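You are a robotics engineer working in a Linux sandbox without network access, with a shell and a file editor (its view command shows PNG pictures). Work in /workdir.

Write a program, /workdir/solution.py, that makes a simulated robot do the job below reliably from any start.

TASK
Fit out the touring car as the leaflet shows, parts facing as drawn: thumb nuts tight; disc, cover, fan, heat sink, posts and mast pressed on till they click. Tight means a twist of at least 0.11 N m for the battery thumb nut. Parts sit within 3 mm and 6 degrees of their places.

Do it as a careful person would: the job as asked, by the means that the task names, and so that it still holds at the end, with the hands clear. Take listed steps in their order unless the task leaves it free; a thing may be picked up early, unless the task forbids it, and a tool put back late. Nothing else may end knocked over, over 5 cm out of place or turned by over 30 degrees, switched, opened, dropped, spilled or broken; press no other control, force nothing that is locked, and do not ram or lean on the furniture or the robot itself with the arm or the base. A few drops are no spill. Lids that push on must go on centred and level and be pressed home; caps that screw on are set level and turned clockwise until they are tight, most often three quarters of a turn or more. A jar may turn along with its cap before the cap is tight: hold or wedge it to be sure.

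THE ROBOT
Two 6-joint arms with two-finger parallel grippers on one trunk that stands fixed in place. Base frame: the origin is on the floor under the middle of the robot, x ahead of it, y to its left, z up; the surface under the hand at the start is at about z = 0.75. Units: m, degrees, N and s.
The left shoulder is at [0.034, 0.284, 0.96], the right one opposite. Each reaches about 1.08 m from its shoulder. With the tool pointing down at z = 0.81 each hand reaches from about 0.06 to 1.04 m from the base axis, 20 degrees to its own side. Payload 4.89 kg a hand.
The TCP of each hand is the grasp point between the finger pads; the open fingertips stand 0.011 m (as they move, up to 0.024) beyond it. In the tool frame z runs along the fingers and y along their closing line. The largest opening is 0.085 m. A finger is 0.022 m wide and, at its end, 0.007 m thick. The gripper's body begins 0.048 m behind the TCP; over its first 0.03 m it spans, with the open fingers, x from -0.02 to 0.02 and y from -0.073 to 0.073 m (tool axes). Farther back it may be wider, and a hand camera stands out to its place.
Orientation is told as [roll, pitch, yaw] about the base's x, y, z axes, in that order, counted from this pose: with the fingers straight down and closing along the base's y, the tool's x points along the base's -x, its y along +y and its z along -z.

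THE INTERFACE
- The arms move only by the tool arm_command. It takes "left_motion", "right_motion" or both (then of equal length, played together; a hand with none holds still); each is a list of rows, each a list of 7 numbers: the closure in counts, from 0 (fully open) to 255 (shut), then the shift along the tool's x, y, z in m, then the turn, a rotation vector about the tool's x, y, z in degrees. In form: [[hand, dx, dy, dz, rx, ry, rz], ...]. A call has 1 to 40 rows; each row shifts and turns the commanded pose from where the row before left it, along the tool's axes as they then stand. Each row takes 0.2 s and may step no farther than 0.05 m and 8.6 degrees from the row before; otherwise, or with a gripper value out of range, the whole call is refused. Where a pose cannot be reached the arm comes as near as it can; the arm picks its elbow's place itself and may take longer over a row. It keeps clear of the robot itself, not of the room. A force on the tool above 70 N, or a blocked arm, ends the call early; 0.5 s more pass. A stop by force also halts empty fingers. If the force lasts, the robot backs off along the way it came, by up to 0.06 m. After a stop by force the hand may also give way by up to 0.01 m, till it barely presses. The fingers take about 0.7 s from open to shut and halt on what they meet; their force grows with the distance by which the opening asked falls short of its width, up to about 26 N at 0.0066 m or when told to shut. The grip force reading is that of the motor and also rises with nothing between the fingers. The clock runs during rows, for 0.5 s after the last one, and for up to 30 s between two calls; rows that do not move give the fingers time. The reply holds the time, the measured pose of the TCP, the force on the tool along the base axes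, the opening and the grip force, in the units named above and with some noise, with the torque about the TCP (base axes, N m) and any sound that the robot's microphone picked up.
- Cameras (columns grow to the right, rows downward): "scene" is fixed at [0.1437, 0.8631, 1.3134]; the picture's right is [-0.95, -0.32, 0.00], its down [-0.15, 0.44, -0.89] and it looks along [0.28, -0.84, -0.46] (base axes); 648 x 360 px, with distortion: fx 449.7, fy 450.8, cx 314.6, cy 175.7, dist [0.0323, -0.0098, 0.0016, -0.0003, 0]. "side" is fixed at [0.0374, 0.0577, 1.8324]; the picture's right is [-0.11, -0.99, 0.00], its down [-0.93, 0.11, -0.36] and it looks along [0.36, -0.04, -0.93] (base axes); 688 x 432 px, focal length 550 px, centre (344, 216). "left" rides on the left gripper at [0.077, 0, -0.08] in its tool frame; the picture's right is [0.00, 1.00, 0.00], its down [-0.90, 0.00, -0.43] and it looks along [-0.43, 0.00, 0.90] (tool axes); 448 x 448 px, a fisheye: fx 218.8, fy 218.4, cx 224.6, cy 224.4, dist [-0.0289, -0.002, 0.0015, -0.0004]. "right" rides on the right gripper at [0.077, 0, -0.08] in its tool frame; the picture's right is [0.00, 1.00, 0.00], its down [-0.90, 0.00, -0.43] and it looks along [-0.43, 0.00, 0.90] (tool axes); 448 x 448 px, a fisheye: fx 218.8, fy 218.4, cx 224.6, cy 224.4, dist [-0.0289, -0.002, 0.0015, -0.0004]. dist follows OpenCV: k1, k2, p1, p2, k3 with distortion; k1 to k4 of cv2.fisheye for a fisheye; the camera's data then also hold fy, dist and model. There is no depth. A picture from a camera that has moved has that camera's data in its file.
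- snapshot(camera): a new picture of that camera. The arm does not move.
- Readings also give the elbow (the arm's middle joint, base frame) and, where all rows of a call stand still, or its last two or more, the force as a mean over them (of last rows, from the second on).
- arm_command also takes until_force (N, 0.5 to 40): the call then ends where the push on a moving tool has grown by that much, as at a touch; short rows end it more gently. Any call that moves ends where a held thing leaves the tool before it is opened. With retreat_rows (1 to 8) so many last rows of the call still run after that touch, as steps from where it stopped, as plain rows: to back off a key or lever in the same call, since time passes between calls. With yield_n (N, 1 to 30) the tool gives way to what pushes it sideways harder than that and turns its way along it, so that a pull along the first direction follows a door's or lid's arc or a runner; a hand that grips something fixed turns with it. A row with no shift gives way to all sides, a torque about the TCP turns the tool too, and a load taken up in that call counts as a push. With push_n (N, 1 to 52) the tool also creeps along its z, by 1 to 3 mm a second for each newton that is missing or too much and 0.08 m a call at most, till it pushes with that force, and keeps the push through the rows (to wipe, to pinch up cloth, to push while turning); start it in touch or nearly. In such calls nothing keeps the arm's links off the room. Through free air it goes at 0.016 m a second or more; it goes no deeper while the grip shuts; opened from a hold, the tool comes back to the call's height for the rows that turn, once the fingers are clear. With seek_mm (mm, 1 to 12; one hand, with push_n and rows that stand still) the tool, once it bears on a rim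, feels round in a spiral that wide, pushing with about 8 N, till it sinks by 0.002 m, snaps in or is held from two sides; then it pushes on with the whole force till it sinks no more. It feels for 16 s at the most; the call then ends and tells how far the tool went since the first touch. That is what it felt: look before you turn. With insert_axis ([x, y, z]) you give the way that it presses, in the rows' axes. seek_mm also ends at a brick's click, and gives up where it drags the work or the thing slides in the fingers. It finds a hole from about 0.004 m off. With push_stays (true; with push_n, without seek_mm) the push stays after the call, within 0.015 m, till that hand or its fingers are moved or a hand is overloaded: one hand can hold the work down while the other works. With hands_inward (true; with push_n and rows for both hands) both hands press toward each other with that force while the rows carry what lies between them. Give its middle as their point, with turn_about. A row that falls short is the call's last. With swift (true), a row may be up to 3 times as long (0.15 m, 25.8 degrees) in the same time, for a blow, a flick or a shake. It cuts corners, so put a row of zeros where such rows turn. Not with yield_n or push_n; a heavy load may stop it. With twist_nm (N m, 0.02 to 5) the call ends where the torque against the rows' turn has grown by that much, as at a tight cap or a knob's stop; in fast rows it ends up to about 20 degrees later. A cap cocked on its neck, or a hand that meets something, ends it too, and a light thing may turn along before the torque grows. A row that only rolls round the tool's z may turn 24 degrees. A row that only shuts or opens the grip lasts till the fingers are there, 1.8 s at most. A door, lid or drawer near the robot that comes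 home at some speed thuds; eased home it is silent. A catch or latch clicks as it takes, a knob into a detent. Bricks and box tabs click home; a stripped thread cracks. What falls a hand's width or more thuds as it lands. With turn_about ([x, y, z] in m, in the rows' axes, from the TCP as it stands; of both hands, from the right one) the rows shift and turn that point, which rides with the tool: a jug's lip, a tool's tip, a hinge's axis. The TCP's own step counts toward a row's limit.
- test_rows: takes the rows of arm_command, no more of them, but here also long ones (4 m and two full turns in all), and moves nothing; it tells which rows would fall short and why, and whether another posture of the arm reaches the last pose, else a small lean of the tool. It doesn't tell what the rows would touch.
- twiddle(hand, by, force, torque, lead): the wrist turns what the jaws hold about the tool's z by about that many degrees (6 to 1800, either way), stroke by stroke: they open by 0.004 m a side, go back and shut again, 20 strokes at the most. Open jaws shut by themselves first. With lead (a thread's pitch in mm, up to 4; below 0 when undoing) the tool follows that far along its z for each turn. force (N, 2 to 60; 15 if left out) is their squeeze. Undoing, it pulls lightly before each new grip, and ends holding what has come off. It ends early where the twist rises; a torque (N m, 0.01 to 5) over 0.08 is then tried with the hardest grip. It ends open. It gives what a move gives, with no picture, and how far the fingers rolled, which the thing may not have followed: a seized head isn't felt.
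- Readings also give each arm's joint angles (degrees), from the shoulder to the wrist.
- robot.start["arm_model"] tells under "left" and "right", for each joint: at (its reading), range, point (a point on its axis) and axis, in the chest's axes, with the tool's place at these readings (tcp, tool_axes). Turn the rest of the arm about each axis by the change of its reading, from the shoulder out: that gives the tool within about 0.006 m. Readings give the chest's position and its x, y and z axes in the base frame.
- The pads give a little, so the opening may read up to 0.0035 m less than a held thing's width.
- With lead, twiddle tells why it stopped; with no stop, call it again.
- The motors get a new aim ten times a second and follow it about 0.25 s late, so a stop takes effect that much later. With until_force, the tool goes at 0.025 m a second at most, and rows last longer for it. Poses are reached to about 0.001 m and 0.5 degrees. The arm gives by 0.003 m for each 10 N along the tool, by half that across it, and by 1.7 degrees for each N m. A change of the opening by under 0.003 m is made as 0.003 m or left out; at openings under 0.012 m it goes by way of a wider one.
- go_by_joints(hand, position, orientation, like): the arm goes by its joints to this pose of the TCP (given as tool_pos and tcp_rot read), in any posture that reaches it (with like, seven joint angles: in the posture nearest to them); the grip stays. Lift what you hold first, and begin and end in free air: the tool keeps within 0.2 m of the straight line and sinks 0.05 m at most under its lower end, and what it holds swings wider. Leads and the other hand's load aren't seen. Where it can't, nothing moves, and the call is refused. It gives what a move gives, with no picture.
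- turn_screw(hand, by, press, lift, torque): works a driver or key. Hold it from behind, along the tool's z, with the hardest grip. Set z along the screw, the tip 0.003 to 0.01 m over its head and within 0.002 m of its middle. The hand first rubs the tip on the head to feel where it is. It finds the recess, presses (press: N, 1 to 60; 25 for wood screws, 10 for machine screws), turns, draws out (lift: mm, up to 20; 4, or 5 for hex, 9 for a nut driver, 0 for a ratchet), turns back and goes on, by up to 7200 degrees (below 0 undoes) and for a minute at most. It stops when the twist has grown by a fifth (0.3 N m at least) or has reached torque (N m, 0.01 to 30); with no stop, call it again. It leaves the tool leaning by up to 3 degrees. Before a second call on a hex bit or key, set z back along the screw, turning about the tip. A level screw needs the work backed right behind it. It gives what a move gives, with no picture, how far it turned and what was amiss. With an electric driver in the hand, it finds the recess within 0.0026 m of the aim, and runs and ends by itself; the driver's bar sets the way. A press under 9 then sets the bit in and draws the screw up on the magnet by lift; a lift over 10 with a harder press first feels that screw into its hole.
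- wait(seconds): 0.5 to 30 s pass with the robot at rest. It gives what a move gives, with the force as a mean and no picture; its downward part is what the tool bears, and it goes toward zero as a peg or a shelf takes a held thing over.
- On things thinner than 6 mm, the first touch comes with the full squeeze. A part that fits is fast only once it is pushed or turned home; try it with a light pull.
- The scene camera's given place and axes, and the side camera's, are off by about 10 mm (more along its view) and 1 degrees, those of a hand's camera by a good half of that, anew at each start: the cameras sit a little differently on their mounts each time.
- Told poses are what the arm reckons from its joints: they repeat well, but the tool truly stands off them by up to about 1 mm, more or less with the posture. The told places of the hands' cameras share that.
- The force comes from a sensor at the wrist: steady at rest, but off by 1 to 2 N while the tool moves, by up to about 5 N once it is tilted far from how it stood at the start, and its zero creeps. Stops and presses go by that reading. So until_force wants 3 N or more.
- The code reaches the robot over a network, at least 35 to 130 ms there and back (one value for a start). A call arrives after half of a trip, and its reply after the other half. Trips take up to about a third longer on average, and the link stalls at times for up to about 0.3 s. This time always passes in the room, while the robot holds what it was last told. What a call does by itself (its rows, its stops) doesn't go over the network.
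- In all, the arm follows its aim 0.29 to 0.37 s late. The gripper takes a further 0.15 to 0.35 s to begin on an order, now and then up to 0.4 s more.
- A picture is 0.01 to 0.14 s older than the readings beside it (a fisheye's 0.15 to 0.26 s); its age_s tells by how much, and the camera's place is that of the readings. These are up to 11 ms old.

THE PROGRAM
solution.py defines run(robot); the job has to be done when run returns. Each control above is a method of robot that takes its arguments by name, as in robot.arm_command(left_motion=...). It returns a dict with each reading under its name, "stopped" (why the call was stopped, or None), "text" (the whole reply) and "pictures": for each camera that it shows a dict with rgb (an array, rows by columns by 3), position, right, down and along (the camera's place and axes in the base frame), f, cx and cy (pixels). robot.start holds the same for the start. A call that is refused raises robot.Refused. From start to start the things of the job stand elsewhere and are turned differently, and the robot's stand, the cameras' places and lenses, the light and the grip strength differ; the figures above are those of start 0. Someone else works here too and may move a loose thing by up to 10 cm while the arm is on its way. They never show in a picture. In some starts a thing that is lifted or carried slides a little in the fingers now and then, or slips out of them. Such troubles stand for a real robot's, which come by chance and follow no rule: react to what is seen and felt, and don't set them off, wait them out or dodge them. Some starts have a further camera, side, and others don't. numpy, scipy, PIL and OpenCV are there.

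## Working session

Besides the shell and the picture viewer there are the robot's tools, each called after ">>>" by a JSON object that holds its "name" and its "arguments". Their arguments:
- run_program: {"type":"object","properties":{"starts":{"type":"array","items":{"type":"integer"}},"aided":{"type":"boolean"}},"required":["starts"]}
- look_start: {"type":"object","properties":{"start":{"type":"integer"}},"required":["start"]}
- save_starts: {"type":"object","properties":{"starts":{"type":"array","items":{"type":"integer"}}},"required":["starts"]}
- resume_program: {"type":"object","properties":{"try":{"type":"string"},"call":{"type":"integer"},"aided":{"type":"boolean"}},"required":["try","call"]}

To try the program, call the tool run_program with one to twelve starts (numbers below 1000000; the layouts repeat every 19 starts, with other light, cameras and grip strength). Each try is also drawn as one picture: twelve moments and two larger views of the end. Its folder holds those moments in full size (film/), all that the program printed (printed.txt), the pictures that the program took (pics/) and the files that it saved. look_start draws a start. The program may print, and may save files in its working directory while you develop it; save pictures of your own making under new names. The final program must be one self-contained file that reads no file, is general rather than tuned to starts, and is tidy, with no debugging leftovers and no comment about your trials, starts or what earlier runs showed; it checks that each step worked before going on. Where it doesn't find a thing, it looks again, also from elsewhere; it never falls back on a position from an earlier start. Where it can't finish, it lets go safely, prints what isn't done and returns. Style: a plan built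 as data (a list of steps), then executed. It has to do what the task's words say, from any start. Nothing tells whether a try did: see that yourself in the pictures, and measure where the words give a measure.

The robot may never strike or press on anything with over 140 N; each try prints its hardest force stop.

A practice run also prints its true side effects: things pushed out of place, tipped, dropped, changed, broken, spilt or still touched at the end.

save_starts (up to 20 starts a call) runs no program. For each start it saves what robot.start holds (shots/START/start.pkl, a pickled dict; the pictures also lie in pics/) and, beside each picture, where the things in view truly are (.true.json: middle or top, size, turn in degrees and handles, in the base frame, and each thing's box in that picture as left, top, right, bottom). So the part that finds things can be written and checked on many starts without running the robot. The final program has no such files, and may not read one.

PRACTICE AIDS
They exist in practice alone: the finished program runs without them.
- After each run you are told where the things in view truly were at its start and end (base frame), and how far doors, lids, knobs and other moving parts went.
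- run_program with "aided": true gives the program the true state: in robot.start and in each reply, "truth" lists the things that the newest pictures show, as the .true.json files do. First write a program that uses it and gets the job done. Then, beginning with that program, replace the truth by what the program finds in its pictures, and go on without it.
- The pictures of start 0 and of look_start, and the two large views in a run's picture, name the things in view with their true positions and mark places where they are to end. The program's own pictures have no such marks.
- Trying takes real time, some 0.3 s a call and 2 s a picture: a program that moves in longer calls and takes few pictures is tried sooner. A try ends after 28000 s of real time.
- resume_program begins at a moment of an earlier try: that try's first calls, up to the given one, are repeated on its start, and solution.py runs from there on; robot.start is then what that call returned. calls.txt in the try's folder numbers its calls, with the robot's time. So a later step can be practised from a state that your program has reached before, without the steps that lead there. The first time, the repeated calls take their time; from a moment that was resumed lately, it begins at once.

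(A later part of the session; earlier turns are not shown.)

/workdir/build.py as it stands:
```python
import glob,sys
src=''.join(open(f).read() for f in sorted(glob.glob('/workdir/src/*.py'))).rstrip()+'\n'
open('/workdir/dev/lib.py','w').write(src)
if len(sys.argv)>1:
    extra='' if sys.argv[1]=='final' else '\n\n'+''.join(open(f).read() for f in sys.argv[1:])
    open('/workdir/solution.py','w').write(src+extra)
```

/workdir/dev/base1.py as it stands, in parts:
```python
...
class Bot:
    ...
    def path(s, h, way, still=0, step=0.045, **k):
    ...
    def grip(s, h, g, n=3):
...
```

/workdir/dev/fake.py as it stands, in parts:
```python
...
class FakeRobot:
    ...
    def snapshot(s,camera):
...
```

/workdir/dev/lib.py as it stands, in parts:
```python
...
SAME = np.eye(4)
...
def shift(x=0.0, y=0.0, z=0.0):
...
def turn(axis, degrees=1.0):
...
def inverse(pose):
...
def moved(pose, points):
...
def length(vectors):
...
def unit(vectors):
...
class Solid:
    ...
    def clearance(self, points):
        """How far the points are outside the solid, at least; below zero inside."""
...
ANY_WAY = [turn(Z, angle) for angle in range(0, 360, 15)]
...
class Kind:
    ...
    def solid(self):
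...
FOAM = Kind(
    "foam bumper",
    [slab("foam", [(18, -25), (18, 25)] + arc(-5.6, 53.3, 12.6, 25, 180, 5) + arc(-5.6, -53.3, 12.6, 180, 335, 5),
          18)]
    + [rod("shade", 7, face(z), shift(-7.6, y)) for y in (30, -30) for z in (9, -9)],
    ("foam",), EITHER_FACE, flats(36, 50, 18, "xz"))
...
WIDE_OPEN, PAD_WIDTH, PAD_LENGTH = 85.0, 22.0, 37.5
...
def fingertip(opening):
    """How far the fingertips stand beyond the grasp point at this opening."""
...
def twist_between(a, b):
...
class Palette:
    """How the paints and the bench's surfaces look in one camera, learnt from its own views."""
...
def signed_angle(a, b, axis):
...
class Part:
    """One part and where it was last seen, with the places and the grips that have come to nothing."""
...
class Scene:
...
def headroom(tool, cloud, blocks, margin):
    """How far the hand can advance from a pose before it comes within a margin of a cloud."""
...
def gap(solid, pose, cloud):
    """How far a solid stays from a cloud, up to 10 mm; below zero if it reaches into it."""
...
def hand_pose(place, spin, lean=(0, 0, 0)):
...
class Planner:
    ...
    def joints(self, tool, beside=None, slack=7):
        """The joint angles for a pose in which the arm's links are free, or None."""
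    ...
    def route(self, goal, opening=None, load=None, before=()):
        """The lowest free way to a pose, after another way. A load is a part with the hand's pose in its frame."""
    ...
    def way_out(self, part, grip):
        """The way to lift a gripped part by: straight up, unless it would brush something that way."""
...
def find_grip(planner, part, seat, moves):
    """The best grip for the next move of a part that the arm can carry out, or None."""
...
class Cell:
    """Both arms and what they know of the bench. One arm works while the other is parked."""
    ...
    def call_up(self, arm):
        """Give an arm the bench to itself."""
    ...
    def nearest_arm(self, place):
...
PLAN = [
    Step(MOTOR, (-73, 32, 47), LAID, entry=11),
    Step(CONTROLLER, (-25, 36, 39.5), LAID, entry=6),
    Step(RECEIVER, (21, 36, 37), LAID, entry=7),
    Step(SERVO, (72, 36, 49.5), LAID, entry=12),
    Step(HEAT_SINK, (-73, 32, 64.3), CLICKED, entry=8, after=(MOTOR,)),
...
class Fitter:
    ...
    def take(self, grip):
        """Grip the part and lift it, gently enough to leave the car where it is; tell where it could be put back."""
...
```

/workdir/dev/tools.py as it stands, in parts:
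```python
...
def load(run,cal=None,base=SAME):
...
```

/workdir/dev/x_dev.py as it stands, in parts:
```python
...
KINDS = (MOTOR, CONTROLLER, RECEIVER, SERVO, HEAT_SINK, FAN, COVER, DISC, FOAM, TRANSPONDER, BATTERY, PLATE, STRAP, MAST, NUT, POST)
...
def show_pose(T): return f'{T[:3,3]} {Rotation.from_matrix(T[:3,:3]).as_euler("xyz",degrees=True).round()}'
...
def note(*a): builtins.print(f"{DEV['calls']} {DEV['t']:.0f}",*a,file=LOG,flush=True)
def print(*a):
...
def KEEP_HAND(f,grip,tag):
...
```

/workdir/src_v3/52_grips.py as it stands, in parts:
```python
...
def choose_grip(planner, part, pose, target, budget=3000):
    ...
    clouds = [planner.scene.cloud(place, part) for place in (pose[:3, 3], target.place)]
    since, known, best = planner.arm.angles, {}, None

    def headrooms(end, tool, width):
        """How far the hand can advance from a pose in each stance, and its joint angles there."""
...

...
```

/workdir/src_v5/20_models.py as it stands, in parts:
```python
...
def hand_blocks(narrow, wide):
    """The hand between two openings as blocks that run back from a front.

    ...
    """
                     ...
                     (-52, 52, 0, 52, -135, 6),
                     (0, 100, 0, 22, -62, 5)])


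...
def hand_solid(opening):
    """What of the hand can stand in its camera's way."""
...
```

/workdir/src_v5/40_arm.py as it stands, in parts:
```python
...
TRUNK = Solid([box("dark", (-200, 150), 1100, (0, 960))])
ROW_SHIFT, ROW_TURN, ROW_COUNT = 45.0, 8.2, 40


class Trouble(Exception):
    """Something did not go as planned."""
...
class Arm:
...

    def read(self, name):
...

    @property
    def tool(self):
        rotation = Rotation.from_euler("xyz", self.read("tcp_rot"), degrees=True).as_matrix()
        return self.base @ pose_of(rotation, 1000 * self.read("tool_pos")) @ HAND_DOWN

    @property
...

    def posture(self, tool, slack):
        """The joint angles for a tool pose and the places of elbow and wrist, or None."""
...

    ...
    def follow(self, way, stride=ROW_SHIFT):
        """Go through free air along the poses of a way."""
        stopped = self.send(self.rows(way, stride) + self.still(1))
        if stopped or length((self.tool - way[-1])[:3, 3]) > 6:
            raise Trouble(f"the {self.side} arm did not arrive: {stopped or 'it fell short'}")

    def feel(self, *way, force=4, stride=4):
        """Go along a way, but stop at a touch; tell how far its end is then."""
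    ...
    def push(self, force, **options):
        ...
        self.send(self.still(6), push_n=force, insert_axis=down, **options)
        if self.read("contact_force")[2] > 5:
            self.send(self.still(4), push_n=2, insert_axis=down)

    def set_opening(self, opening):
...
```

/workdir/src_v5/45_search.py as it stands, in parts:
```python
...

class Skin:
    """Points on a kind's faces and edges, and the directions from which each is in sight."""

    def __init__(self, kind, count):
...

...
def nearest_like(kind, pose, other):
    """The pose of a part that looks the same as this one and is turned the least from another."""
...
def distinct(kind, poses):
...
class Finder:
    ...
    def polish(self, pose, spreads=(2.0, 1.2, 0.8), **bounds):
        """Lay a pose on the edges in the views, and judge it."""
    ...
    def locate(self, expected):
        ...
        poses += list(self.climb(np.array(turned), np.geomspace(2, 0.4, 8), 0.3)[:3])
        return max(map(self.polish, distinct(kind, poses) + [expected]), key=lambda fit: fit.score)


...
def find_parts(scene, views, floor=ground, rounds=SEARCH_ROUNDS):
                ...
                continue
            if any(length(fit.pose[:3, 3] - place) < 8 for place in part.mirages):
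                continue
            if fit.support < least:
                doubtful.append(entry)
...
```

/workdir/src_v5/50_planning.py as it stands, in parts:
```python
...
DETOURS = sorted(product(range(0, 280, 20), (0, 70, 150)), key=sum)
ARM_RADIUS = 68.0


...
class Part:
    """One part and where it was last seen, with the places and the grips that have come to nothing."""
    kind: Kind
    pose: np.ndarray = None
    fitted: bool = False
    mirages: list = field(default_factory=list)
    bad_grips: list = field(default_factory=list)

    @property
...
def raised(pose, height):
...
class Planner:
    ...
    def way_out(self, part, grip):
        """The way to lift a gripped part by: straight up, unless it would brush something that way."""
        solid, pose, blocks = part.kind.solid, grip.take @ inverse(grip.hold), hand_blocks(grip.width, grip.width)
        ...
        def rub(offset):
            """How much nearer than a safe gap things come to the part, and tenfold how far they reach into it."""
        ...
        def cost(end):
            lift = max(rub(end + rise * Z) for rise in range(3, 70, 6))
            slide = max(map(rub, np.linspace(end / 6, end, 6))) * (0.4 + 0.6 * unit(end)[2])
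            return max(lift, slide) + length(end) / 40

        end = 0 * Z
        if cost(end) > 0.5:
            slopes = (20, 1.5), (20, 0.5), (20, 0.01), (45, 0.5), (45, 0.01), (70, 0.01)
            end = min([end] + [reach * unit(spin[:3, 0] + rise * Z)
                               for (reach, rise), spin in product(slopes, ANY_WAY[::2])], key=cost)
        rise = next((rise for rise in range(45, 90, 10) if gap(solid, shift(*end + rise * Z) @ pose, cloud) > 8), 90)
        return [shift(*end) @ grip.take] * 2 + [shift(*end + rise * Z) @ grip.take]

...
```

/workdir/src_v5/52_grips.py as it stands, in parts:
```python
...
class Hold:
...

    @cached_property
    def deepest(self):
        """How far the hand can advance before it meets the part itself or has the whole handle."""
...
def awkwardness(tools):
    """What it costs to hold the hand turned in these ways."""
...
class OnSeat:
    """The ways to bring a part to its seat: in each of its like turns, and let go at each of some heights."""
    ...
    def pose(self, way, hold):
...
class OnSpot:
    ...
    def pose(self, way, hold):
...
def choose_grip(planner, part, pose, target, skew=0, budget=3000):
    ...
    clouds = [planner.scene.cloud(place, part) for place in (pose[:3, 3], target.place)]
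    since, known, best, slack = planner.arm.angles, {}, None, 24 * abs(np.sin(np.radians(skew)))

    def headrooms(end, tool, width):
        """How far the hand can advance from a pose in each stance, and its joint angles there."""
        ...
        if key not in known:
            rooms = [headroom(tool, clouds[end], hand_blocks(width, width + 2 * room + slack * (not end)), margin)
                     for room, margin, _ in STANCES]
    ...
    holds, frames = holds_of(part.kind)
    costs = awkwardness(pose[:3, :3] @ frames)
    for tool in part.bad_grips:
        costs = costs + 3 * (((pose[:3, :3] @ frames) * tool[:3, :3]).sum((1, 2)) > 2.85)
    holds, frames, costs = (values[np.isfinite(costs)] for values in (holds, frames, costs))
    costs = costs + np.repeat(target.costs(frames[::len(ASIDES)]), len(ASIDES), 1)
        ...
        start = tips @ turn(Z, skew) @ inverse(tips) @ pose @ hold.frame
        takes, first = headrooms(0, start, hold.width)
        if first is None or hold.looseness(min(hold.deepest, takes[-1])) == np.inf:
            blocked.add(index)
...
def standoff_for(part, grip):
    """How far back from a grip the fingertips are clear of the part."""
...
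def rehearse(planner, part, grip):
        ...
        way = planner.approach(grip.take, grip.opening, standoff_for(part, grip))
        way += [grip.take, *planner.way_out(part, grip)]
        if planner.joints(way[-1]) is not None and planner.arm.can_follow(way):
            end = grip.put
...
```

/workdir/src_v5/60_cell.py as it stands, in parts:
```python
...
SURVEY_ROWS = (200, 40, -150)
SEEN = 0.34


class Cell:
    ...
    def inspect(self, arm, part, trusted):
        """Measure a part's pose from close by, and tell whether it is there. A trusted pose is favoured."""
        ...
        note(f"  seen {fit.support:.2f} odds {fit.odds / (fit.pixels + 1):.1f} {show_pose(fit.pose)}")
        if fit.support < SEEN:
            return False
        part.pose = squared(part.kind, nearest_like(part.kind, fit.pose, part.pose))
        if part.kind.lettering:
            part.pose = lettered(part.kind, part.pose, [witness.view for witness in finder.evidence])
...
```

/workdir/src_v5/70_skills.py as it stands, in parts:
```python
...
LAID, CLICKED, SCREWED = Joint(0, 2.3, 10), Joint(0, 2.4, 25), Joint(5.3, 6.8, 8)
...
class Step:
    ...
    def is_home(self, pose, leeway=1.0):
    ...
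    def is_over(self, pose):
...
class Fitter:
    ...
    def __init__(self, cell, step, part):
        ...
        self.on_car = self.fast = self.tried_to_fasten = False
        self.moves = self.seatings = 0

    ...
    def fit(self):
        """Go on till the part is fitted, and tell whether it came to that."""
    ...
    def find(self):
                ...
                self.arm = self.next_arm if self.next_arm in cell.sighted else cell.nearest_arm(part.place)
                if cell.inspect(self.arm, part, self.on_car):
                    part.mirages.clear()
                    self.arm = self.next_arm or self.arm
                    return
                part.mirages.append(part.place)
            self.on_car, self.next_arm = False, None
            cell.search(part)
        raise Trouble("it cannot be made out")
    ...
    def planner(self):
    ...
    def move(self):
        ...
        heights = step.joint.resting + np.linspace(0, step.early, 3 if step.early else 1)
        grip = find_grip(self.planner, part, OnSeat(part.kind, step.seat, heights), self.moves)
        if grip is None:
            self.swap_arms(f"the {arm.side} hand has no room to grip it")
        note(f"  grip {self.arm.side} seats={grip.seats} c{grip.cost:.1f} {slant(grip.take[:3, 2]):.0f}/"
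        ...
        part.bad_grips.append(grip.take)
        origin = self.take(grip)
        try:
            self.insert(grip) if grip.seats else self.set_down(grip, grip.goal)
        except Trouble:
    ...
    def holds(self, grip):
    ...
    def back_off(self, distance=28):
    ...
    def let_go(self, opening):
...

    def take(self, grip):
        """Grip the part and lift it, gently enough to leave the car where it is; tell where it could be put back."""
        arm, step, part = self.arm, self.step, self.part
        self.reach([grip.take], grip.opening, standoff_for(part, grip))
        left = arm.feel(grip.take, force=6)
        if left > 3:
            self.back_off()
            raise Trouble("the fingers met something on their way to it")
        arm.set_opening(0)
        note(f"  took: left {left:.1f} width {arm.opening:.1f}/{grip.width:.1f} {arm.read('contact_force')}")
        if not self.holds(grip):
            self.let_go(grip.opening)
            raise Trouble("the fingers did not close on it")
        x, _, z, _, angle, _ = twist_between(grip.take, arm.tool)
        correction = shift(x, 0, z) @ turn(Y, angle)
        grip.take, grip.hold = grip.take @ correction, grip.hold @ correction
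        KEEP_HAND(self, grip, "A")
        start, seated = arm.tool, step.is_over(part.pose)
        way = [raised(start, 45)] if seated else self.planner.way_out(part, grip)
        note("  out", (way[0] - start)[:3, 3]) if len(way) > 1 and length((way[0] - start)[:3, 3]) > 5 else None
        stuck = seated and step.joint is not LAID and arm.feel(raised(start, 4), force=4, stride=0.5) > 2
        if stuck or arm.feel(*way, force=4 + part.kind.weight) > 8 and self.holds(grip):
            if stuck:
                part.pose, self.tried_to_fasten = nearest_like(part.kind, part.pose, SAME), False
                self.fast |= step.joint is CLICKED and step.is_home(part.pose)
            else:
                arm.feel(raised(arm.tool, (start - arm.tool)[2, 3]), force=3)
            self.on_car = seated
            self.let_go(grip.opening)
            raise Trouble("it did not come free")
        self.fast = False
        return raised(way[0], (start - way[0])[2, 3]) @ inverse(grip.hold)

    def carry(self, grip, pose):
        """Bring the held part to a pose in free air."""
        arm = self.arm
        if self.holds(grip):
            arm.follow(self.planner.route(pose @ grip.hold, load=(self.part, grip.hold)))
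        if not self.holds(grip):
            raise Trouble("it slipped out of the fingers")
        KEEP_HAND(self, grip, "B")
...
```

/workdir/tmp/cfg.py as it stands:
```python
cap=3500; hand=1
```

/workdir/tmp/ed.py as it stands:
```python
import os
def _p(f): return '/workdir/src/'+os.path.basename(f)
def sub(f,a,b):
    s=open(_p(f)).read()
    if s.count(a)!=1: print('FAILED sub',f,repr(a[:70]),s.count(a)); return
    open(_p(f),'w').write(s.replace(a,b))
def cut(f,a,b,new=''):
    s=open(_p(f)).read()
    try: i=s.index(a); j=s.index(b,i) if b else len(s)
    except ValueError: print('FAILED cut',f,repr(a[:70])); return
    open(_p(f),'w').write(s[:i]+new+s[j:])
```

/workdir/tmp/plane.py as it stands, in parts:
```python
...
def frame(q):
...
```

```bash
cd /workdir; python3 dev/lg.py 018_56 foam | cut -c1-260 | head -24; python3 dev/lg.py 018_54 cover foam | cut -c1-400; python3 dev/lg.py 018_38 foam | cut -c1-400; python3 dev/lg.py 018_3 foam | cut -c1-400
```

```text
#492 t774 foam bumper 
 502 seen 0.73 o1.6 [151.4 228.8 -6.3] [0 0 84] | misfit 232.3 -44.3 84.2 | grip left SPOT c5.9 15/15 w36+4/10 to [300 14 9.4] [0 0 0] | took 0.6 w24.5/36.0 | TF=[-1 -1 0] | down: left 1.4 
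 531 seen 0.11 o1.3 [244.4 11.3 48.6] [-116 40 143] 
 615 seen 0.29 o0.9 [-565.4 -460.4 -3.9] [-6 10 -27] 
 693 seen 0.46 o0.3 [109 -197.9 19.4] [-7 54 -103] | misfit 214.5 -18.6 109.8 | TROUBLE the left hand has no room to grip it 
 705 seen 0.46 o0.3 [111.7 -197 18.7] [175 57 -99] | misfit 212.6 -19.3 108.2 | TROUBLE the right hand has no room to grip it 
 717 seen 0.49 o0.3 [110.7 -198 19.1] [171 54 -105] | misfit 213.9 -18.9 110.6 | TROUBLE the left hand has no room to grip it 
 729 seen 0.52 o0.3 [111.5 -197.5 17.3] [168 58 -107] | misfit 213.2 -20.7 112.4 | TROUBLE the right hand has no room to grip it 
 741 seen 0.45 o0.4 [124.7 -199.7 17.5] [-15 87 -105] | misfit 210.6 -20.5 119.0 | TROUBLE the left hand has no room to grip it 
 753 seen 0.43 o0.5 [126.1 -199.4 15.3] [46 87 136] | misfit 209.9 -22.7 119.6 | TROUBLE the right hand has no room to grip it 
 765 seen 0.41 o0.2 [122 -194.9 8.3] [-144 67 125] | misfit 206.9 -29.7 117.6 | TROUBLE the left hand has no room to grip it | GAVE UP 
#1117 t2059 foam bumper 
 1127 seen 0.40 o0.3 [114.7 -199.1 19.8] [115 -82 -31] | misfit 213.4 -18.2 114.9 | TROUBLE the left hand has no room to grip it 
 1140 seen 0.51 o0.3 [112.5 -197.9 16.8] [24 -55 59] | misfit 213.1 -21.2 89.7 | TROUBLE the right hand has no room to grip it 
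 1152 seen 0.41 o0.6 [110.4 -210.9 16.2] [15 -60 59] | misfit 225.9 -21.8 88.5 | TROUBLE the left hand has no room to grip it 
 1164 seen 0.44 o0.3 [103.3 -197.3 20.5] [-122 -78 -148] | misfit 216.2 -17.5 122.2 | TROUBLE the right hand has no room to grip it 
 1176 seen 0.47 o0.2 [128.2 -194.4 20] [29 -69 53] | misfit 204.4 -18.0 99.4 | TROUBLE the left hand has no room to grip it 
 1188 seen 0.48 o0.2 [128.3 -192.3 23] [20 -72 64] | misfit 202.5 -15.0 102.6 | TROUBLE the right hand has no room to grip it 
 1200 seen 0.42 o0.3 [112.5 -205.2 22.7] [17 -32 57] | misfit 219.9 -15.3 70.8 | TROUBLE the left hand has no room to grip it | GAVE UP

#357 t525 cover 
 367 seen 0.74 o2.8 [162.6 -79.1 6.1] [0 -1 87] | misfit 182.5 -36.6 87.0 | grip left SPOT c4.4 15/15 w37+8/10 to [290 -56 6.8] [0 0 0] | took 0.5 w37.2/37.0 | > uf=4.5 z=40.5 F=[0 1 0] w=37.2 | TROUBLE it did not come free 
 394 seen 0.72 o2.9 [163.8 -77.5 6.2] [0 0 -86] | misfit 182.4 -36.5 86.0 | grip left SPOT c4.1 15/15 w37+4/10 to [290 -56 6.8] [0 0 180] | took 0.3 w36.9/37.0 | > uf=4.5 z=40.9 F=[1 1 0] w=36.9 | TROUBLE it did not come free 
 423 seen 0.69 o2.8 [163.9 -77.3 6.3] [0 0 -86] | misfit 182.3 -36.4 86.0 | grip left SPOT c6.6 0/0 w37+4/10 to [290 -56 6.8] [0 0 0] | took 1.0 w36.9/37.0 | > uf=4.5 z=46.1 F=[0 1 0] w=36.9 | TROUBLE it did not come free 
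 452 seen 0.73 o2.9 [163.6 -77.7 6] [1 0 -86] | misfit 182.3 -36.7 85.7 | grip left SPOT c7.1 14/15 w37+4/10 to [290 -56 6.8] [0 0 180] | took 0.6 w36.9/37.0 | > uf=4.5 z=39.9 F=[0 1 1] w=36.9 | TROUBLE it did not come free 
 481 seen 0.70 o2.9 [163.6 -77.5 6.3] [1 0 -86] | misfit 182.3 -36.4 85.7 | grip left SPOT c10.1 14/15 w37+4/10 to [290 -56 6.8] [0 0 0] | took 0.8 w37.2/37.0 | > uf=4.5 z=41.9 F=[0 0 1] w=37.2 | TROUBLE it did not come free 
 510 seen 0.71 o2.8 [163.9 -77.6 6.2] [-1 0 94] | misfit 182.5 -36.5 85.6 | grip left SPOT c10.0 14/15 w37+4/10 to [290 -56 6.8] [0 0 180] | took 1.2 w36.9/37.0 | > uf=4.5 z=41.5 F=[1 1 0] w=36.9 | TROUBLE it did not come free 
 539 seen 0.69 o2.9 [163.8 -77.3 6.4] [0 0 -86] | misfit 182.3 -36.3 86.2 | grip left SPOT c12.5 0/0 w37+4/10 to [290 -56 6.8] [0 0 0] | took 0.7 w36.9/37.0 | out [9.6 -5.4 16.6] | TF=[1 -1 1] | down: left 0.4 
 568 seen 0.66 o2.5 [290 -56 6.5] [1 -1 0] | misfit 284.3 -36.2 1.1 | grip left SEAT c2.7 16/15 w29+10/10 | took 0.6 w28.9/29.0 | TF=[1 -1 2] | at [-0.2 0.1 1.6] | > push=28 z=66.6 F=[-4 2 28] w=28.9 snap | > push=2 z=66.6 F=[2 -4 0] w=29.1 
#626 t982 foam bumper 
 636 seen 0.71 o0.8 [134.7 129.7 9.2] [0 0 34] | misfit 141.6 -28.8 33.9 | grip left SEAT c3.2 0/0 w36+10/10 | took 0.6 w24.4/36.0 | out [-22.4 39.1 0.5] | > uf=4.5 z=32.5 F=[-2 0 6] w=24.4 | TF=[0 0 1] | TROUBLE it did not come free 
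 664 seen 0.72 o1.3 [133.6 131.4 9.3] [0 0 34] | misfit 143.6 -28.7 34.1 | grip left SPOT c0.8 15/15 w36+10/10 to [310 -16 9.4] [0 0 30] | took 0.3 w24.4/36.0 | out [-22.6 38.9 0.4] | > uf=4.5 z=30.1 F=[1 0 0] w=24.4 | TF=[1 0 1] | TROUBLE it did not come free 
 693 seen 0.67 o1.2 [133.5 132.6 9.3] [0 0 34] | misfit 144.8 -28.7 34.0 | grip left SEAT c6.0 1/0 w36+10/10 | took 1.0 w24.4/36.0 | out [-22.8 38.8 0.4] | > uf=4.5 z=31.2 F=[0 0 1] w=24.4 | TF=[0 0 1] | TROUBLE it did not come free 
 722 seen 0.66 o1.2 [132.6 134.3 9.3] [0 0 34] | misfit 146.6 -28.7 34.1 | grip left SPOT c1.3 30/30 w36+10/10 to [310 -16 9.4] [0 0 0] | took 0.8 w24.4/36.0 | out [-22.2 39.2 0.5] | > uf=4.5 z=29.2 F=[-4 -2 7] w=24.4 | TROUBLE it did not come free 
 751 seen 0.69 o1.1 [130.3 138.3 9] [0 0 34] | misfit 151.3 -29.0 33.9 | grip left SPOT c2.3 45/45 w36+10/10 to [310 -16 9.4] [0 0 30] | took 1.0 w24.7/36.0 | out [-0.1 19.9 0.2] | down: left 0.7 
 780 seen 0.64 o1.2 [309.9 -16.7 9] [0 0 31] | misfit 119.5 -29.0 30.9 | grip left SEAT c7.1 30/30 w36+10/10 | took 0.9 w24.4/36.0 | TF=[-1 0 1] | at [-0.2 0.4 30.7] | > push=10 seek=3 z=92.6 F=[0 3 7] w=24.4 | > push=2 z=93.1 F=[0 0 1] w=24.4 | at [-4 0.4 30.5] | TF=[0 0 1] | at [-0.5 -0.5 30.9] | > push=10 seek=6 z=61.9 F=[0 0 2] w=35.9 SANK | at [1 0.2 -0.7] | near 0.70 996 free 0.70 998 
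 817 seen 0.70 o0.6 [191.3 1.1 38.1] [0 0 0] | misfit 1.2 0.1 0.5

#441 t657 foam bumper 
 451 seen 0.77 o0.9 [38.1 -100.9 9] [0 -1 -94] | misfit 183.6 -29.0 93.9 | grip left SEAT c3.0 1/0 w36+7/10 | took 0.6 w24.4/36.0 | out [-20 0.4 0.2] | > uf=4.5 z=31.6 F=[0 -1 1] w=24.4 | TF=[0 0 0] | TROUBLE it did not come free 
 478 seen 0.77 o0.7 [37.5 -101.7 9] [0 0 -94] | misfit 184.6 -29.0 93.5 | grip left SPOT c0.8 0/0 w36+7/10 to [250 64 9.4] [0 0 -30] | took 0.8 w24.1/36.0 | out [-19.9 0.8 0.2] | down: left 1.0 
 507 seen 0.70 o1.0 [250 62.7 9.1] [0 0 -33] | misfit 85.7 -28.9 33.1 | grip left SEAT c2.3 0/0 w36+10/10 | took 0.6 w24.4/36.0 | TF=[1 0 1] | at [-0.2 0.3 31.1] | > push=10 seek=3 z=59.3 F=[0 0 3] w=36.0 SANK | at [0.2 0.9 -1.3] | near 0.68 971 free 0.68 971 
 539 seen 0.68 o0.6 [191.7 1.5 37.9] [0 0 1] | misfit 1.5 -0.1 1.0

#405 t582 foam bumper 
 415 seen 0.69 o0.4 [231.8 214.3 2.9] [0 -43 -90] | misfit 218.1 -35.1 97.4 | grip left SEAT c5.6 43/0 w36+7/10 | took 0.3 w25.3/36.0 | > uf=4.5 z=26.3 F=[0 -1 0] w=25.3 | TF=[1 -2 -1] | TROUBLE it did not come free 
 442 seen 0.72 o1.1 [231.5 222.1 2] [-61 -90 151] | misfit 225.7 -36.0 120.1 | grip left SPOT c7.5 0/45 w18+10/10 to [300 -26 19.4] [-180 -45 60] | took 0.5 w12.5/18.0 | down: left 0.9 
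 471 seen 0.65 o1.4 [308 -12.8 9.6] [0 0 59] | misfit 117.1 -28.4 58.6 | grip left SEAT c2.4 0/0 w36+10/10 | took 0.9 w25.3/36.0 | TF=[1 0 1] | at [0.1 0.2 31.5] | > push=10 seek=3 z=92.5 F=[-5 6 8] w=24.8 | > push=2 z=92.6 F=[-2 5 3] w=25.3 | at [-2.2 -0.6 31] | TF=[1 -1 1] | at [-0.2 -0.4 31.6] | > push=10 seek=6 z=92.7 F=[-5 -1 8] w=25.3 | > push=2 z=92.9 F=[0 0 1] w=25.3 | at [6.6 -2.5 31.3] |
 517 seen 0.63 o1.5 [307 -12.9 9.3] [0 -1 58] | misfit 116.1 -28.7 58.2 | grip left SEAT c5.3 1/0 w36+10/10 | took 0.6 w25.3/36.0 | TF=[1 1 1] | at [-0.8 0.3 31.2] | > push=10 seek=3 z=59.4 F=[1 1 1] w=36.0 SANK | at [0.5 0.7 -0.5] | near 0.56 1170 free 0.56 1174 
 549 seen 0.56 o0.8 [192.2 0.5 38.4] [180 0 0] | misfit 0.7 0.4 0.2
```

```bash
cd /workdir; PYTHONPATH=tmp python3 - <<'E'
from ed import *
sub('20_models.py',"(0, 100, 0, 22, -62, 5)])","(-53, 96, 0, 17, -75, 4)])")
E
cat > tmp/t2.py <<'E'
from t1 import *
np.set_printoptions(suppress=True,linewidth=170,precision=1)
for x in ('018_54:394',):
    run,call=x.split(':'); c,p=cell_at(run,call); st=[s for s in PLAN if s.kind is p.kind][0]; pl=c.planners[c.nearest_arm(p.place)]
    g=find_grip(pl,p,seat_of(st),0)
    print(x,g.cost,'take',show_pose(g.take),'z',g.take[:3,2],'y',g.take[:3,1],'open',g.opening, [(w-g.take)[:3,3] for w in pl.way_out(p,g)])
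    cloud=c.scene.cloud(p.place,p); blocks=hand_blocks(g.width,g.width)
    for end in ([0,0,0],[15.5,-8.9,8.9],[9.6,-5.4,16.6],[17.3,-10,0.2]):
        end=np.array(end,float); print(end)
        for off in list(np.linspace(end/3,end,3))+[end+r*Z for r in range(3,70,12)]:
            T=shift(*off)@g.take
            hs=[headroom(T,cloud,blocks[i:i+1],0.3) for i in range(len(blocks))]
            print('   ',off,'hand %.1f b%d'%(min(hs),np.argmin(hs)),'true %.1f'%hand_solid(round(g.width)).clearance(moved(inverse(T),cloud[cloud[:,2]>1])).min(),'part %.1f'%gap(p.kind.solid,shift(*off)@p.pose,cloud[cloud[:,2]>1]))
E
./py tmp/t2.py
```

```text
018_54:394 3.569882420864807 take [165.8 -77.4  30.9] rot [180.  -0.   4.] z [ 0.  0. -1.] y [ 0.1 -1.   0. ] open 41.4 [array([0., 0., 0.]), array([0., 0., 0.]), array([ 0.,  0., 90.])]
[0. 0. 0.]
    [0. 0. 0.] hand 0.3 b5 true 0.8 part 9.0
    [0. 0. 0.] hand 0.3 b5 true 0.8 part 9.0
    [0. 0. 0.] hand 0.3 b5 true 0.8 part 9.0
    [0. 0. 3.] hand 3.3 b5 true 0.8 part 6.3
    [ 0.  0. 15.] hand 15.3 b5 true 1.2 part -0.4
    [ 0.  0. 27.] hand 27.3 b5 true 3.3 part -1.3
    [ 0.  0. 39.] hand 39.3 b5 true 3.3 part -1.2
    [ 0.  0. 51.] hand 51.3 b5 true 3.5 part -1.2
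    [ 0.  0. 63.] hand 63.3 b5 true 3.7 part -1.2
[15.5 -8.9  8.9]
    [ 5.2 -3.   3. ] hand -5.2 b3 true -2.1 part 8.8
    [10.3 -5.9  5.9] hand -11.3 b1 true -2.5 part 8.9
    [15.5 -8.9  8.9] hand 0.7 b3 true 0.5 part 10.0
    [15.5 -8.9 11.9] hand 3.7 b3 true 1.5 part 9.0
    [15.5 -8.9 23.9] hand 15.7 b3 true 4.9 part 5.7
    [15.5 -8.9 35.9] hand 27.7 b3 true 9.2 part 4.2
    [15.5 -8.9 47.9] hand 39.7 b3 true 9.2 part 4.2
    [15.5 -8.9 59.9] hand 51.7 b3 true 10.7 part 4.4
    [15.5 -8.9 71.9] hand 63.7 b3 true 14.0 part 7.4
[ 9.6 -5.4 16.6]
    [ 3.2 -1.8  5.5] hand 7.0 b5 true 0.0 part 6.7
    [ 6.4 -3.6 11.1] hand 2.9 b3 true 0.3 part 4.4
    [ 9.6 -5.4 16.6] hand 8.4 b3 true -0.1 part 4.2
    [ 9.6 -5.4 19.6] hand 11.4 b3 true 2.2 part 2.8
    [ 9.6 -5.4 31.6] hand 23.4 b3 true 3.7 part -0.6
    [ 9.6 -5.4 43.6] hand 35.4 b3 true 3.7 part -1.4
    [ 9.6 -5.4 55.6] hand 47.4 b3 true 5.1 part 0.0
    [ 9.6 -5.4 67.6] hand 59.4 b3 true 8.3 part 2.6
    [ 9.6 -5.4 79.6] hand 71.4 b3 true 14.4 part 7.3
[ 17.3 -10.    0.2]
    [ 5.8 -3.3  0.1] hand -8.1 b3 true -2.2 part 10.0
    [11.5 -6.7  0.1] hand -17.1 b1 true -2.8 part 10.0
    [ 17.3 -10.    0.2] hand 2.5 b4 true 0.9 part 10.0
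    [ 17.3 -10.    3.2] hand 5.5 b4 true 0.9 part 10.0
    [ 17.3 -10.   15.2] hand 17.5 b4 true 2.8 part 8.9
    [ 17.3 -10.   27.2] hand 29.5 b4 true 7.2 part 6.0
    [ 17.3 -10.   39.2] hand 41.5 b4 true 10.9 part 5.9
    [ 17.3 -10.   51.2] hand 53.5 b4 true 10.9 part 5.9
    [ 17.3 -10.   63.2] hand 65.5 b4 true 12.4 part 7.4
```

```bash
cd /workdir; PYTHONPATH=tmp python3 - <<'E'
from ed import *
# 1 locate
sub('45_search.py',"""        return max(map(self.polish, distinct(kind, poses) + [expected]), key=lambda fit: fit.score)
""","""        fits = [self.polish(pose) for pose in distinct(kind, poses) + [expected]]
        least = max(fit.support for fit in fits) - 0.3
        return max((fit for fit in fits if fit.support > least), key=lambda fit: fit.score)
""")
sub('45_search.py',"""            if any(length(fit.pose[:3, 3] - place) < 8 for place in part.mirages):
                continue
""","""            if sum(length(fit.pose[:3, 3] - place) < size for place, size in part.mirages) > (fit.support > PLAIN):
                continue
""")
sub('45_search.py',"""

class Skin:""","""# The shares of its edges with which a part counts as seen from close by, and as seen beyond doubt.
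SEEN, PLAIN = 0.34, 0.55


class Skin:""")
sub('60_cell.py',"SEEN = 0.34\n","")
sub('60_cell.py',"""        if fit.support < SEEN:
            return False
""","""        if fit.support < SEEN:
            return False
        part.plain = fit.support > PLAIN
""")
sub('50_planning.py','''    """One part and where it was last seen, with the places and the grips that have come to nothing."""
    kind: Kind
    pose: np.ndarray = None
    fitted: bool = False
    mirages: list = field(default_factory=list)
    bad_grips: list = field(default_factory=list)
''','''    """One part, where and how plainly it was last seen, and the places, grips and ways out that came to nothing."""
    kind: Kind
    pose: np.ndarray = None
    plain: bool = False
    fitted: bool = False
    mirages: list = field(default_factory=list)
    bad_grips: list = field(default_factory=list)
    bad_exits: list = field(default_factory=list)
''')
sub('50_planning.py',"""            lift = max(rub(end + rise * Z) for rise in range(3, 70, 6))
            slide = max(map(rub, np.linspace(end / 6, end, 6))) * (0.4 + 0.6 * unit(end)[2])
            return max(lift, slide) + length(end) / 40
""","""            lift = max(rub(end + rise * Z) for rise in range(3, 70, 6))
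            slide = max(map(rub, np.linspace(end / 6, end, 6))) * (0.4 + 0.6 * unit(end)[2])
            failures = sum(length(grip.take[:3, 3] + end - place) < 12 for place in part.bad_exits)
            return max(lift, slide) + length(end) / 40 + 12 * failures
""")
sub('50_planning.py',"""            slopes = (20, 1.5), (20, 0.5), (20, 0.01), (45, 0.5), (45, 0.01), (70, 0.01)
            end = min([end] + [reach * unit(spin[:3, 0] + rise * Z)
                               for (reach, rise), spin in product(slopes, ANY_WAY[::2])], key=cost)
""","""            end = min([end] + [reach * unit(spin[:3, 0] + rise * Z) for (reach, rise), spin in product(EXITS, ANY_WAY)],
                      key=cost)
""")
sub('50_planning.py',"""ARM_RADIUS = 68.0
""","""# The lengths and slopes of the slides that may bring a part out from under something.
EXITS = (20, 1.5), (25, 0.9), (20, 0.5), (12, 0.5), (20, 0.01), (45, 0.5), (45, 0.01), (70, 0.01)
ARM_RADIUS = 68.0
""")
sub('50_planning.py','''"""The way to lift a gripped part by: straight up, unless it would brush something that way."""''','''"""Where to slide a gripped part to, if it would brush something straight above, and where to lift it to."""''')
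sub('50_planning.py',"return [shift(*end) @ grip.take] * 2 + [shift(*end + rise * Z) @ grip.take]","return shift(*end) @ grip.take, shift(*end + rise * Z) @ grip.take")
sub('52_grips.py',"        way += [grip.take, *planner.way_out(part, grip)]\n","        way += [grip.take, *planner.way_out(part, grip)]\n")
# skew slack
sub('52_grips.py',"""    since, known, best, slack = planner.arm.angles, {}, None, 24 * abs(np.sin(np.radians(skew)))

    def headrooms(end, tool, width):""","""    since, known, best = planner.arm.angles, {}, None

    def headrooms(end, tool, width, slack=0):""")
sub('52_grips.py',"hand_blocks(width, width + 2 * room + slack * (not end)), margin)","hand_blocks(width, width + 2 * room + slack), margin)")
sub('52_grips.py',"""        takes, first = headrooms(0, start, hold.width)
""","""        slack = skew and hold.slack(inverse(pose) @ start)
        takes, first = headrooms(0, start, hold.width, slack)
""")
sub('52_grips.py',"""    @cached_property
    def least_looseness(self):""","""    def slack(self, frame):
        \"\"\"How much wider than the handle the fingers have to be to pass the part in another frame.\"\"\"
        x, y, z = moved(inverse(frame), self.kind.solid.cloud).T
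        passed = (np.abs(x) < PAD_WIDTH / 2 + 1) & (z < fingertip(self.width) + self.deepest)
        return 2 * np.abs(y[passed]).max(initial=self.width / 2) - self.width

    @cached_property
    def least_looseness(self):""")
sub('52_grips.py',"""    costs = awkwardness(pose[:3, :3] @ frames)
    for tool in part.bad_grips:
        costs = costs + 3 * (((pose[:3, :3] @ frames) * tool[:3, :3]).sum((1, 2)) > 2.85)
""","""    tools = pose[:3, :3] @ frames
    failures = sum((tools * tool[:3, :3]).sum((1, 2)) > 2.85 for tool in part.bad_grips)
    costs = awkwardness(tools) + 3 * failures ** 2
""")
# skills
sub('70_skills.py',"""                if cell.inspect(self.arm, part, self.on_car):
                    part.mirages.clear()
                    self.arm = self.next_arm or self.arm
                    return
                part.mirages.append(part.place)
            self.on_car, self.next_arm = False, None
""","""                if self.misses > 1 and not part.plain:
                    part.mirages = [(part.place, part.kind.solid.radius)]
                elif cell.inspect(self.arm, part, self.on_car):
                    self.arm = self.next_arm or self.arm
                    return
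                else:
                    part.mirages.append((part.place, 8))
            self.on_car, self.next_arm, self.misses = False, None, 0
""")
sub('70_skills.py',"self.moves = self.seatings = 0","self.moves = self.seatings = self.misses = 0")
sub('70_skills.py',"""        grip = find_grip(self.planner, part, OnSeat(part.kind, step.seat, heights), self.moves)
""","""        grip = find_grip(self.planner, part, OnSeat(part.kind, step.seat, heights), self.moves)
        self.misses += 1
""")
cut('70_skills.py',"    def take(self, grip):","    def carry(self, grip, pose):",'''    def take(self, grip):
        """Shut the fingers on the part, and take back the push that this puts on it."""
        arm = self.arm
        self.reach([grip.take], grip.opening, standoff_for(self.part, grip))
        left = arm.feel(grip.take, force=6)
        if left > 3:
            note(f"  left {left:.1f} at {show_pose(arm.tool)}")
            self.back_off()
            raise Trouble("the fingers met something on their way to it")
        before = arm.upthrust
        arm.set_opening(0)
        note(f"  took: left {left:.1f} width {arm.opening:.1f}/{grip.width:.1f} {arm.upthrust - before:.1f}")
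        if not self.holds(grip):
            self.let_go(grip.opening)
            raise Trouble("the fingers did not close on it")
        self.misses, self.part.mirages = 0, []
        x, _, z, _, angle, _ = twist_between(grip.take, arm.tool)
        correction = shift(x, 0, z) @ turn(Y, angle)
        grip.take, grip.hold = grip.take @ correction, grip.hold @ correction
        if arm.upthrust > before + 1.5:
            arm.follow([raised(arm.tool, GIVE * (arm.upthrust - before))])
        KEEP_HAND(self, grip, "A")

    def lift(self, grip):
        """Lift the gripped part, gently enough to leave the car where it is; tell where it could be put back."""
        arm, step, part, start = self.arm, self.step, self.part, self.arm.tool
        seated = step.is_over(part.pose)
        aside, above = (grip.take, raised(grip.take, 45)) if seated else self.planner.way_out(part, grip)
        slides = length((aside - grip.take)[:3, 3]) > 1
        note("  out", (aside - start)[:3, 3]) if slides else None
        if seated and step.joint is not LAID and arm.feel(raised(start, 4), force=4, stride=0.5) > 2:
            part.pose, self.tried_to_fasten = nearest_like(part.kind, part.pose, SAME), False
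            self.fast |= step.joint is CLICKED and step.is_home(part.pose)
        else:
            caught = slides and arm.feel(aside, force=7) > 8 or arm.feel(above, force=4 + part.kind.weight) > 8
            if not caught or not self.holds(grip):
                self.fast = False
                return raised(aside, (grip.take - aside)[2, 3]) @ inverse(grip.hold)
            part.bad_exits.append(aside[:3, 3])
            arm.feel(raised(arm.tool, (start - arm.tool)[2, 3]), force=3)
            part.pose = arm.tool @ inverse(grip.hold)
        self.on_car = seated
        self.let_go(grip.opening)
        raise Trouble("it did not come free")

''')
sub('70_skills.py',"        origin = self.take(grip)\n","        self.take(grip)\n        origin = self.lift(grip)\n")
sub('40_arm.py',"""    def posture(self, tool, slack):""","""    @property
    def upthrust(self):
        return self.read("contact_force")[2]

    def posture(self, tool, slack):""")
sub('40_arm.py',"""if self.read("contact_force")[2] > 5:""","""if self.upthrust > 5:""")
sub('40_arm.py',"ROW_SHIFT, ROW_TURN, ROW_COUNT = 45.0, 8.2, 40\n","ROW_SHIFT, ROW_TURN, ROW_COUNT = 45.0, 8.2, 40\nGIVE = 0.35\n")
sub('40_arm.py',"""        if stopped or length((self.tool - way[-1])[:3, 3]) > 6:
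""","""        if stopped or length((self.tool - way[-1])[:3, 3]) > 6:
            note("  short", twist_between(self.tool, way[-1]), self.angles, self.reading["text"][:200])
""")
E
grep -n "def cut" -A8 tmp/ed.py; sed -n '/def lift/,/def carry/p' src/70_skills.py | tail -8; ./py tmp/t1.py 018_54:394 018_54:367 018_23:428 018_43:855 018_54:636 018_38:451 018_56:502
```

```text
7:def cut(f,a,b,new=''):
8-    s=open(_p(f)).read()
9-    try: i=s.index(a); j=s.index(b,i) if b else len(s)
10-    except ValueError: print('FAILED cut',f,repr(a[:70])); return
11-    open(_p(f),'w').write(s[:i]+new+s[j:])
            part.bad_exits.append(aside[:3, 3])
            arm.feel(raised(arm.tool, (start - arm.tool)[2, 3]), force=3)
            part.pose = arm.tool @ inverse(grip.hold)
        self.on_car = seated
        self.let_go(grip.opening)
        raise Trouble("it did not come free")

    def carry(self, grip, pose):
018_54:394 cover [164. -78.   6.] seats False c3.6 True [290.  -56.    6.8] rot [-0.  0. -0.] out [0. 0. 0.] 90.0 3.9 1.3
018_54:367 cover [163. -79.   6.] seats False c8.6 True [290.  -56.    6.8] rot [  0.   0. 180.] out [ 61. -35.   1.] 45.0 3.8 1.4
018_23:428 NONE
018_43:855 post [ 223. -136.   -9.] seats False c29.0 True [310.     4.     7.35] rot [-90. -30.  30.] out [0. 0. 0.] 45.0 14.3 0.0
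018_54:636 foam bumper [135. 130.   9.] seats True c3.1 False [191.6   0.   48. ] rot [0. 0. 0.] out [-12.  43.   0.] 45.00000000000001 2.0 1.6
018_38:451 foam bumper [  38. -101.    9.] seats True c3.0 False [191.6   0.   48. ] rot [0. 0. 0.] out [-10.  -3.   5.] 65.0 2.5 1.9
018_56:502 foam bumper [151. 229.  -6.] seats False c6.0 True [300.    14.     9.35] rot [-0.  0. -0.] out [0. 0. 0.] 45.0 5.0 0.0
```

```bash
cd /workdir; grep -n "drag" src_v3/*.py src_v2/*.py | head -20; grep -n -i -B1 -A4 "drag" runs/014_start{16,18}/log.txt | cut -c1-170 | head -60
```

```text
src_v3/52_grips.py:257:def plan_drag(planner, part):
src_v3/70_skills.py:137:        """Carry the part to its seat or to a place that is better to take it from; failing that, drag it."""
src_v3/70_skills.py:143:            return self.drag()
src_v3/70_skills.py:304:    def drag(self):
src_v3/70_skills.py:308:            tool, offset = plan_drag(self.planner, part)
src_v3/70_skills.py:312:        note(f"  drag {offset} slant {slant(tool[:3, 2]):.0f}")
src_v2/52_grips.py:257:def plan_drag(planner, part):
src_v2/70_skills.py:137:        """Carry the part to its seat or to a place that is better to take it from; failing that, drag it."""
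src_v2/70_skills.py:143:            return self.drag()
src_v2/70_skills.py:304:    def drag(self):
src_v2/70_skills.py:308:            tool, offset = plan_drag(self.planner, part)
src_v2/70_skills.py:312:        note(f"  drag {offset} slant {slant(tool[:3, 2]):.0f}")
runs/014_start16/log.txt-128-348 832   misfit 182.5 -36.3 87.2 
runs/014_start16/log.txt:129:348 832   drag [ 17.3 -10.    0. ] slant 25
runs/014_start16/log.txt-130-351 844       > until_force=3 z=39.4 F=[-0.  0.  1.] w=0.0 TOUCH 
runs/014_start16/log.txt-131-352 846       > push_n=5 z=32.4 F=[-0.  1.  1.] w=0.0  
runs/014_start16/log.txt-132-361 865   seen 0.70 odds 2.7 [162.5 -79.4   6.2] [-1. -1. 87.]
runs/014_start16/log.txt-133-361 865   misfit 182.6 -36.5 86.9 
runs/014_start16/log.txt:134:361 865   drag [ 17.3 -10.    0. ] slant 25
runs/014_start16/log.txt-135-364 877       > until_force=3 z=39.1 F=[-0.  1.  2.] w=0.0 TOUCH 
runs/014_start16/log.txt-136-365 879       > push_n=5 z=33.3 F=[-0. -0.  0.] w=0.0  
runs/014_start16/log.txt-137-374 898   seen 0.71 odds 2.7 [162.4 -79.7   5.9] [-1. -1. 87.]
runs/014_start16/log.txt-138-374 898   misfit 182.7 -36.8 86.5 
runs/014_start16/log.txt:139:374 898   drag [ 17.3 -10.    0. ] slant 25
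runs/014_start16/log.txt-140-377 909       > until_force=3 z=39.3 F=[-0.  1.  2.] w=0.0 TOUCH 
runs/014_start16/log.txt-141-378 911       > push_n=5 z=33.2 F=[-1.  0.  1.] w=0.0  
runs/014_start16/log.txt-142-387 930   seen 0.71 odds 2.7 [162.3 -79.5   6.2] [-1. -1. 86.]
runs/014_start16/log.txt-143-387 930   misfit 182.5 -36.5 86.3 
runs/014_start16/log.txt:144:387 930   drag [ 17.3 -10.    0. ] slant 25
runs/014_start16/log.txt-145-390 942       > until_force=3 z=39.3 F=[-1.  1.  2.] w=0.0 TOUCH 
runs/014_start16/log.txt-146-391 944       > push_n=5 z=32.7 F=[-0.  0.  0.] w=0.0  
runs/014_start16/log.txt-147-400 963   seen 0.74 odds 2.7 [162.2 -79.8   5.9] [-1. -1. 86.]
runs/014_start16/log.txt-148-400 963   misfit 182.6 -36.8 86.4 
runs/014_start16/log.txt:149:400 963   drag [ 17.3 -10.    0. ] slant 25
runs/014_start16/log.txt-150-403 974       > until_force=3 z=39.1 F=[-1.  0.  2.] w=0.0 TOUCH 
runs/014_start16/log.txt-151-404 977       > push_n=5 z=32.5 F=[-1.  0.  0.] w=0.0  
runs/014_start16/log.txt-152-413 996   seen 0.71 odds 2.7 [162.1 -79.8   6.2] [-1. -2. 86.]
runs/014_start16/log.txt-153-413 996   misfit 182.5 -36.5 86.1 
runs/014_start16/log.txt:154:413 996   drag [ 17.3 -10.    0. ] slant 25
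runs/014_start16/log.txt-155-416 1007       > until_force=3 z=39.1 F=[-0.  1.  2.] w=0.0 TOUCH 
runs/014_start16/log.txt-156-417 1010       > push_n=5 z=34.3 F=[-1.  0.  1.] w=0.0  
runs/014_start16/log.txt-157-426 1029   seen 0.71 odds 2.6 [161.9 -80.    5.9] [-1. -1. 86.]
runs/014_start16/log.txt-158-426 1029   misfit 182.5 -36.8 86.4 
runs/014_start16/log.txt:159:426 1029   drag [ 17.3 -10.    0. ] slant 25
runs/014_start16/log.txt-160-429 1041       > until_force=3 z=39.2 F=[-1.  1.  1.] w=0.0 TOUCH 
runs/014_start16/log.txt-161-430 1044       > push_n=5 z=33.5 F=[-1.  0.  1.] w=0.0  
runs/014_start16/log.txt-162-439 1063   seen 0.72 odds 2.7 [162.  -79.8   6.2] [-1. -1. 87.]
runs/014_start16/log.txt-163-439 1063   misfit 182.5 -36.5 87.2 
--
runs/014_start16/log.txt-169-455 1118   misfit 182.4 -36.5 86.3 
runs/014_start16/log.txt:170:455 1118   drag [ 17.3 -10.    0. ] slant 25
runs/014_start16/log.txt-171-458 1131       > until_force=3 z=39.3 F=[-1.  1.  2.] w=0.0 TOUCH 
runs/014_start16/log.txt-172-459 1133       > push_n=5 z=34.7 F=[-2.  0.  1.] w=0.0  
runs/014_start16/log.txt-173-468 1152   seen 0.66 odds 2.7 [161.8 -80.1   6. ] [-1. -2. 86.]
runs/014_start16/log.txt-174-468 1152   misfit 182.5 -36.7 85.9 
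--
runs/014_start16/log.txt-180-484 1207   misfit 182.5 -36.5 86.3 
runs/014_start16/log.txt:181:484 1207   drag [ 17.3 -10.    0. ] slant 25
runs/014_start16/log.txt-182-487 1220       > until_force=3 z=39.3 F=[-1.  1.  2.] w=0.0 TOUCH 
runs/014_start16/log.txt-183-488 1222       > push_n=5 z=33.8 F=[-1.  0.  1.] w=0.0  
runs/014_start16/log.txt-184-497 1241   seen 0.73 odds 2.7 [161.7 -80.1   6.1] [-1. -1. 87.]
runs/014_start16/log.txt-185-497 1241   misfit 182.5 -36.6 86.9 
--
runs/014_start18/log.txt-127-420 914   misfit 232.7 -44.5 84.2 
runs/014_start18/log.txt:128:420 914   drag [10.  17.3  0. ] slant 0
runs/014_start18/log.txt-129-423 923       > until_force=3 z=25.0 F=[-0.  1.  2.] w=0.0 TOUCH 
runs/014_start18/log.txt-130-424 925       > push_n=5 z=24.0 F=[ 1. -1.  4.] w=0.0  
runs/014_start18/log.txt-131-432 939   seen 0.75 odds 1.7 [156.1 237.4  -6.2] [-0.  0. 84.]
runs/014_start18/log.txt-132-432 939   misfit 240.0 -44.2 84.3 
```

```bash
cd /workdir; cat > dev/x_exp2.py <<'E'
def restore(robot,f):
    D=pickle.load(open(f,'rb')); c=Cell(robot,Scene([Part(KINDS[k],T) for k,T in D['parts']],D['leaflet'])); DEV['cell']=c
    P=pickle.load(open(os.path.dirname(f)+'/pal.pkl','rb'))
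    for a in c.arms:
        a.base,a.mount=D['arms'][a.side]; a.palette=Palette.__new__(Palette); a.palette.__dict__.update(P[a.side])
    return c
def DEBUG(arm,arguments): DEV['t']=arm.reading['t']
def run(robot):
    c=restore(robot,'/workdir/runs/018_start23/keep/step00.pkl'); a=c.arms[0]; pl=c.call_up(a)
    p=[p for p in c.scene.parts if p.kind is FOAM][0]
    def st(tag): note(tag,a.tool[:3,3],'tip',round(a.tool[2,3]-fingertip(a.opening),1),'w',round(a.opening,1),a.read('contact_force'),str(a.reading['stopped'])[:60],a.reading.get('heard'))
    c.inspect(a,p,False); home=p.pose.copy()
    for mode in ('shut','soft','nudge'):
        T=hand_pose(p.place*(1,1,0)+(0,0,fingertip(46)+10),signed_angle(Y,p.pose[:3,0],Z)); 
        if pl.joints(T) is None: T=T@turn(Z,180)
        c.set_opening(a,46); a.follow(pl.route(raised(T,20))+[T]); a.feel(raised(T,-12),force=4,stride=2); st(mode+' touch')
        a.follow([raised(a.tool,0.5)]); st('eased')
        if mode=='nudge':
            a.feel(shift(0,20,0)@a.tool,force=7); st('pushed'); a.follow([raised(a.tool,40)]); c.inspect(a,p,False); continue
        a.set_opening(0 if mode=='shut' else 32); st('closed'); S=a.tool
        a.feel(raised(S,40),force=7); st('lifted'); a.robot.snapshot(camera='left')
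        a.feel(S,force=3); st('down'); a.set_opening(46); a.follow([raised(a.tool,40)]); c.inspect(a,p,False)
E
python3 build.py dev/x_dev.py dev/x_exp2.py
```

```text
(no output)
```

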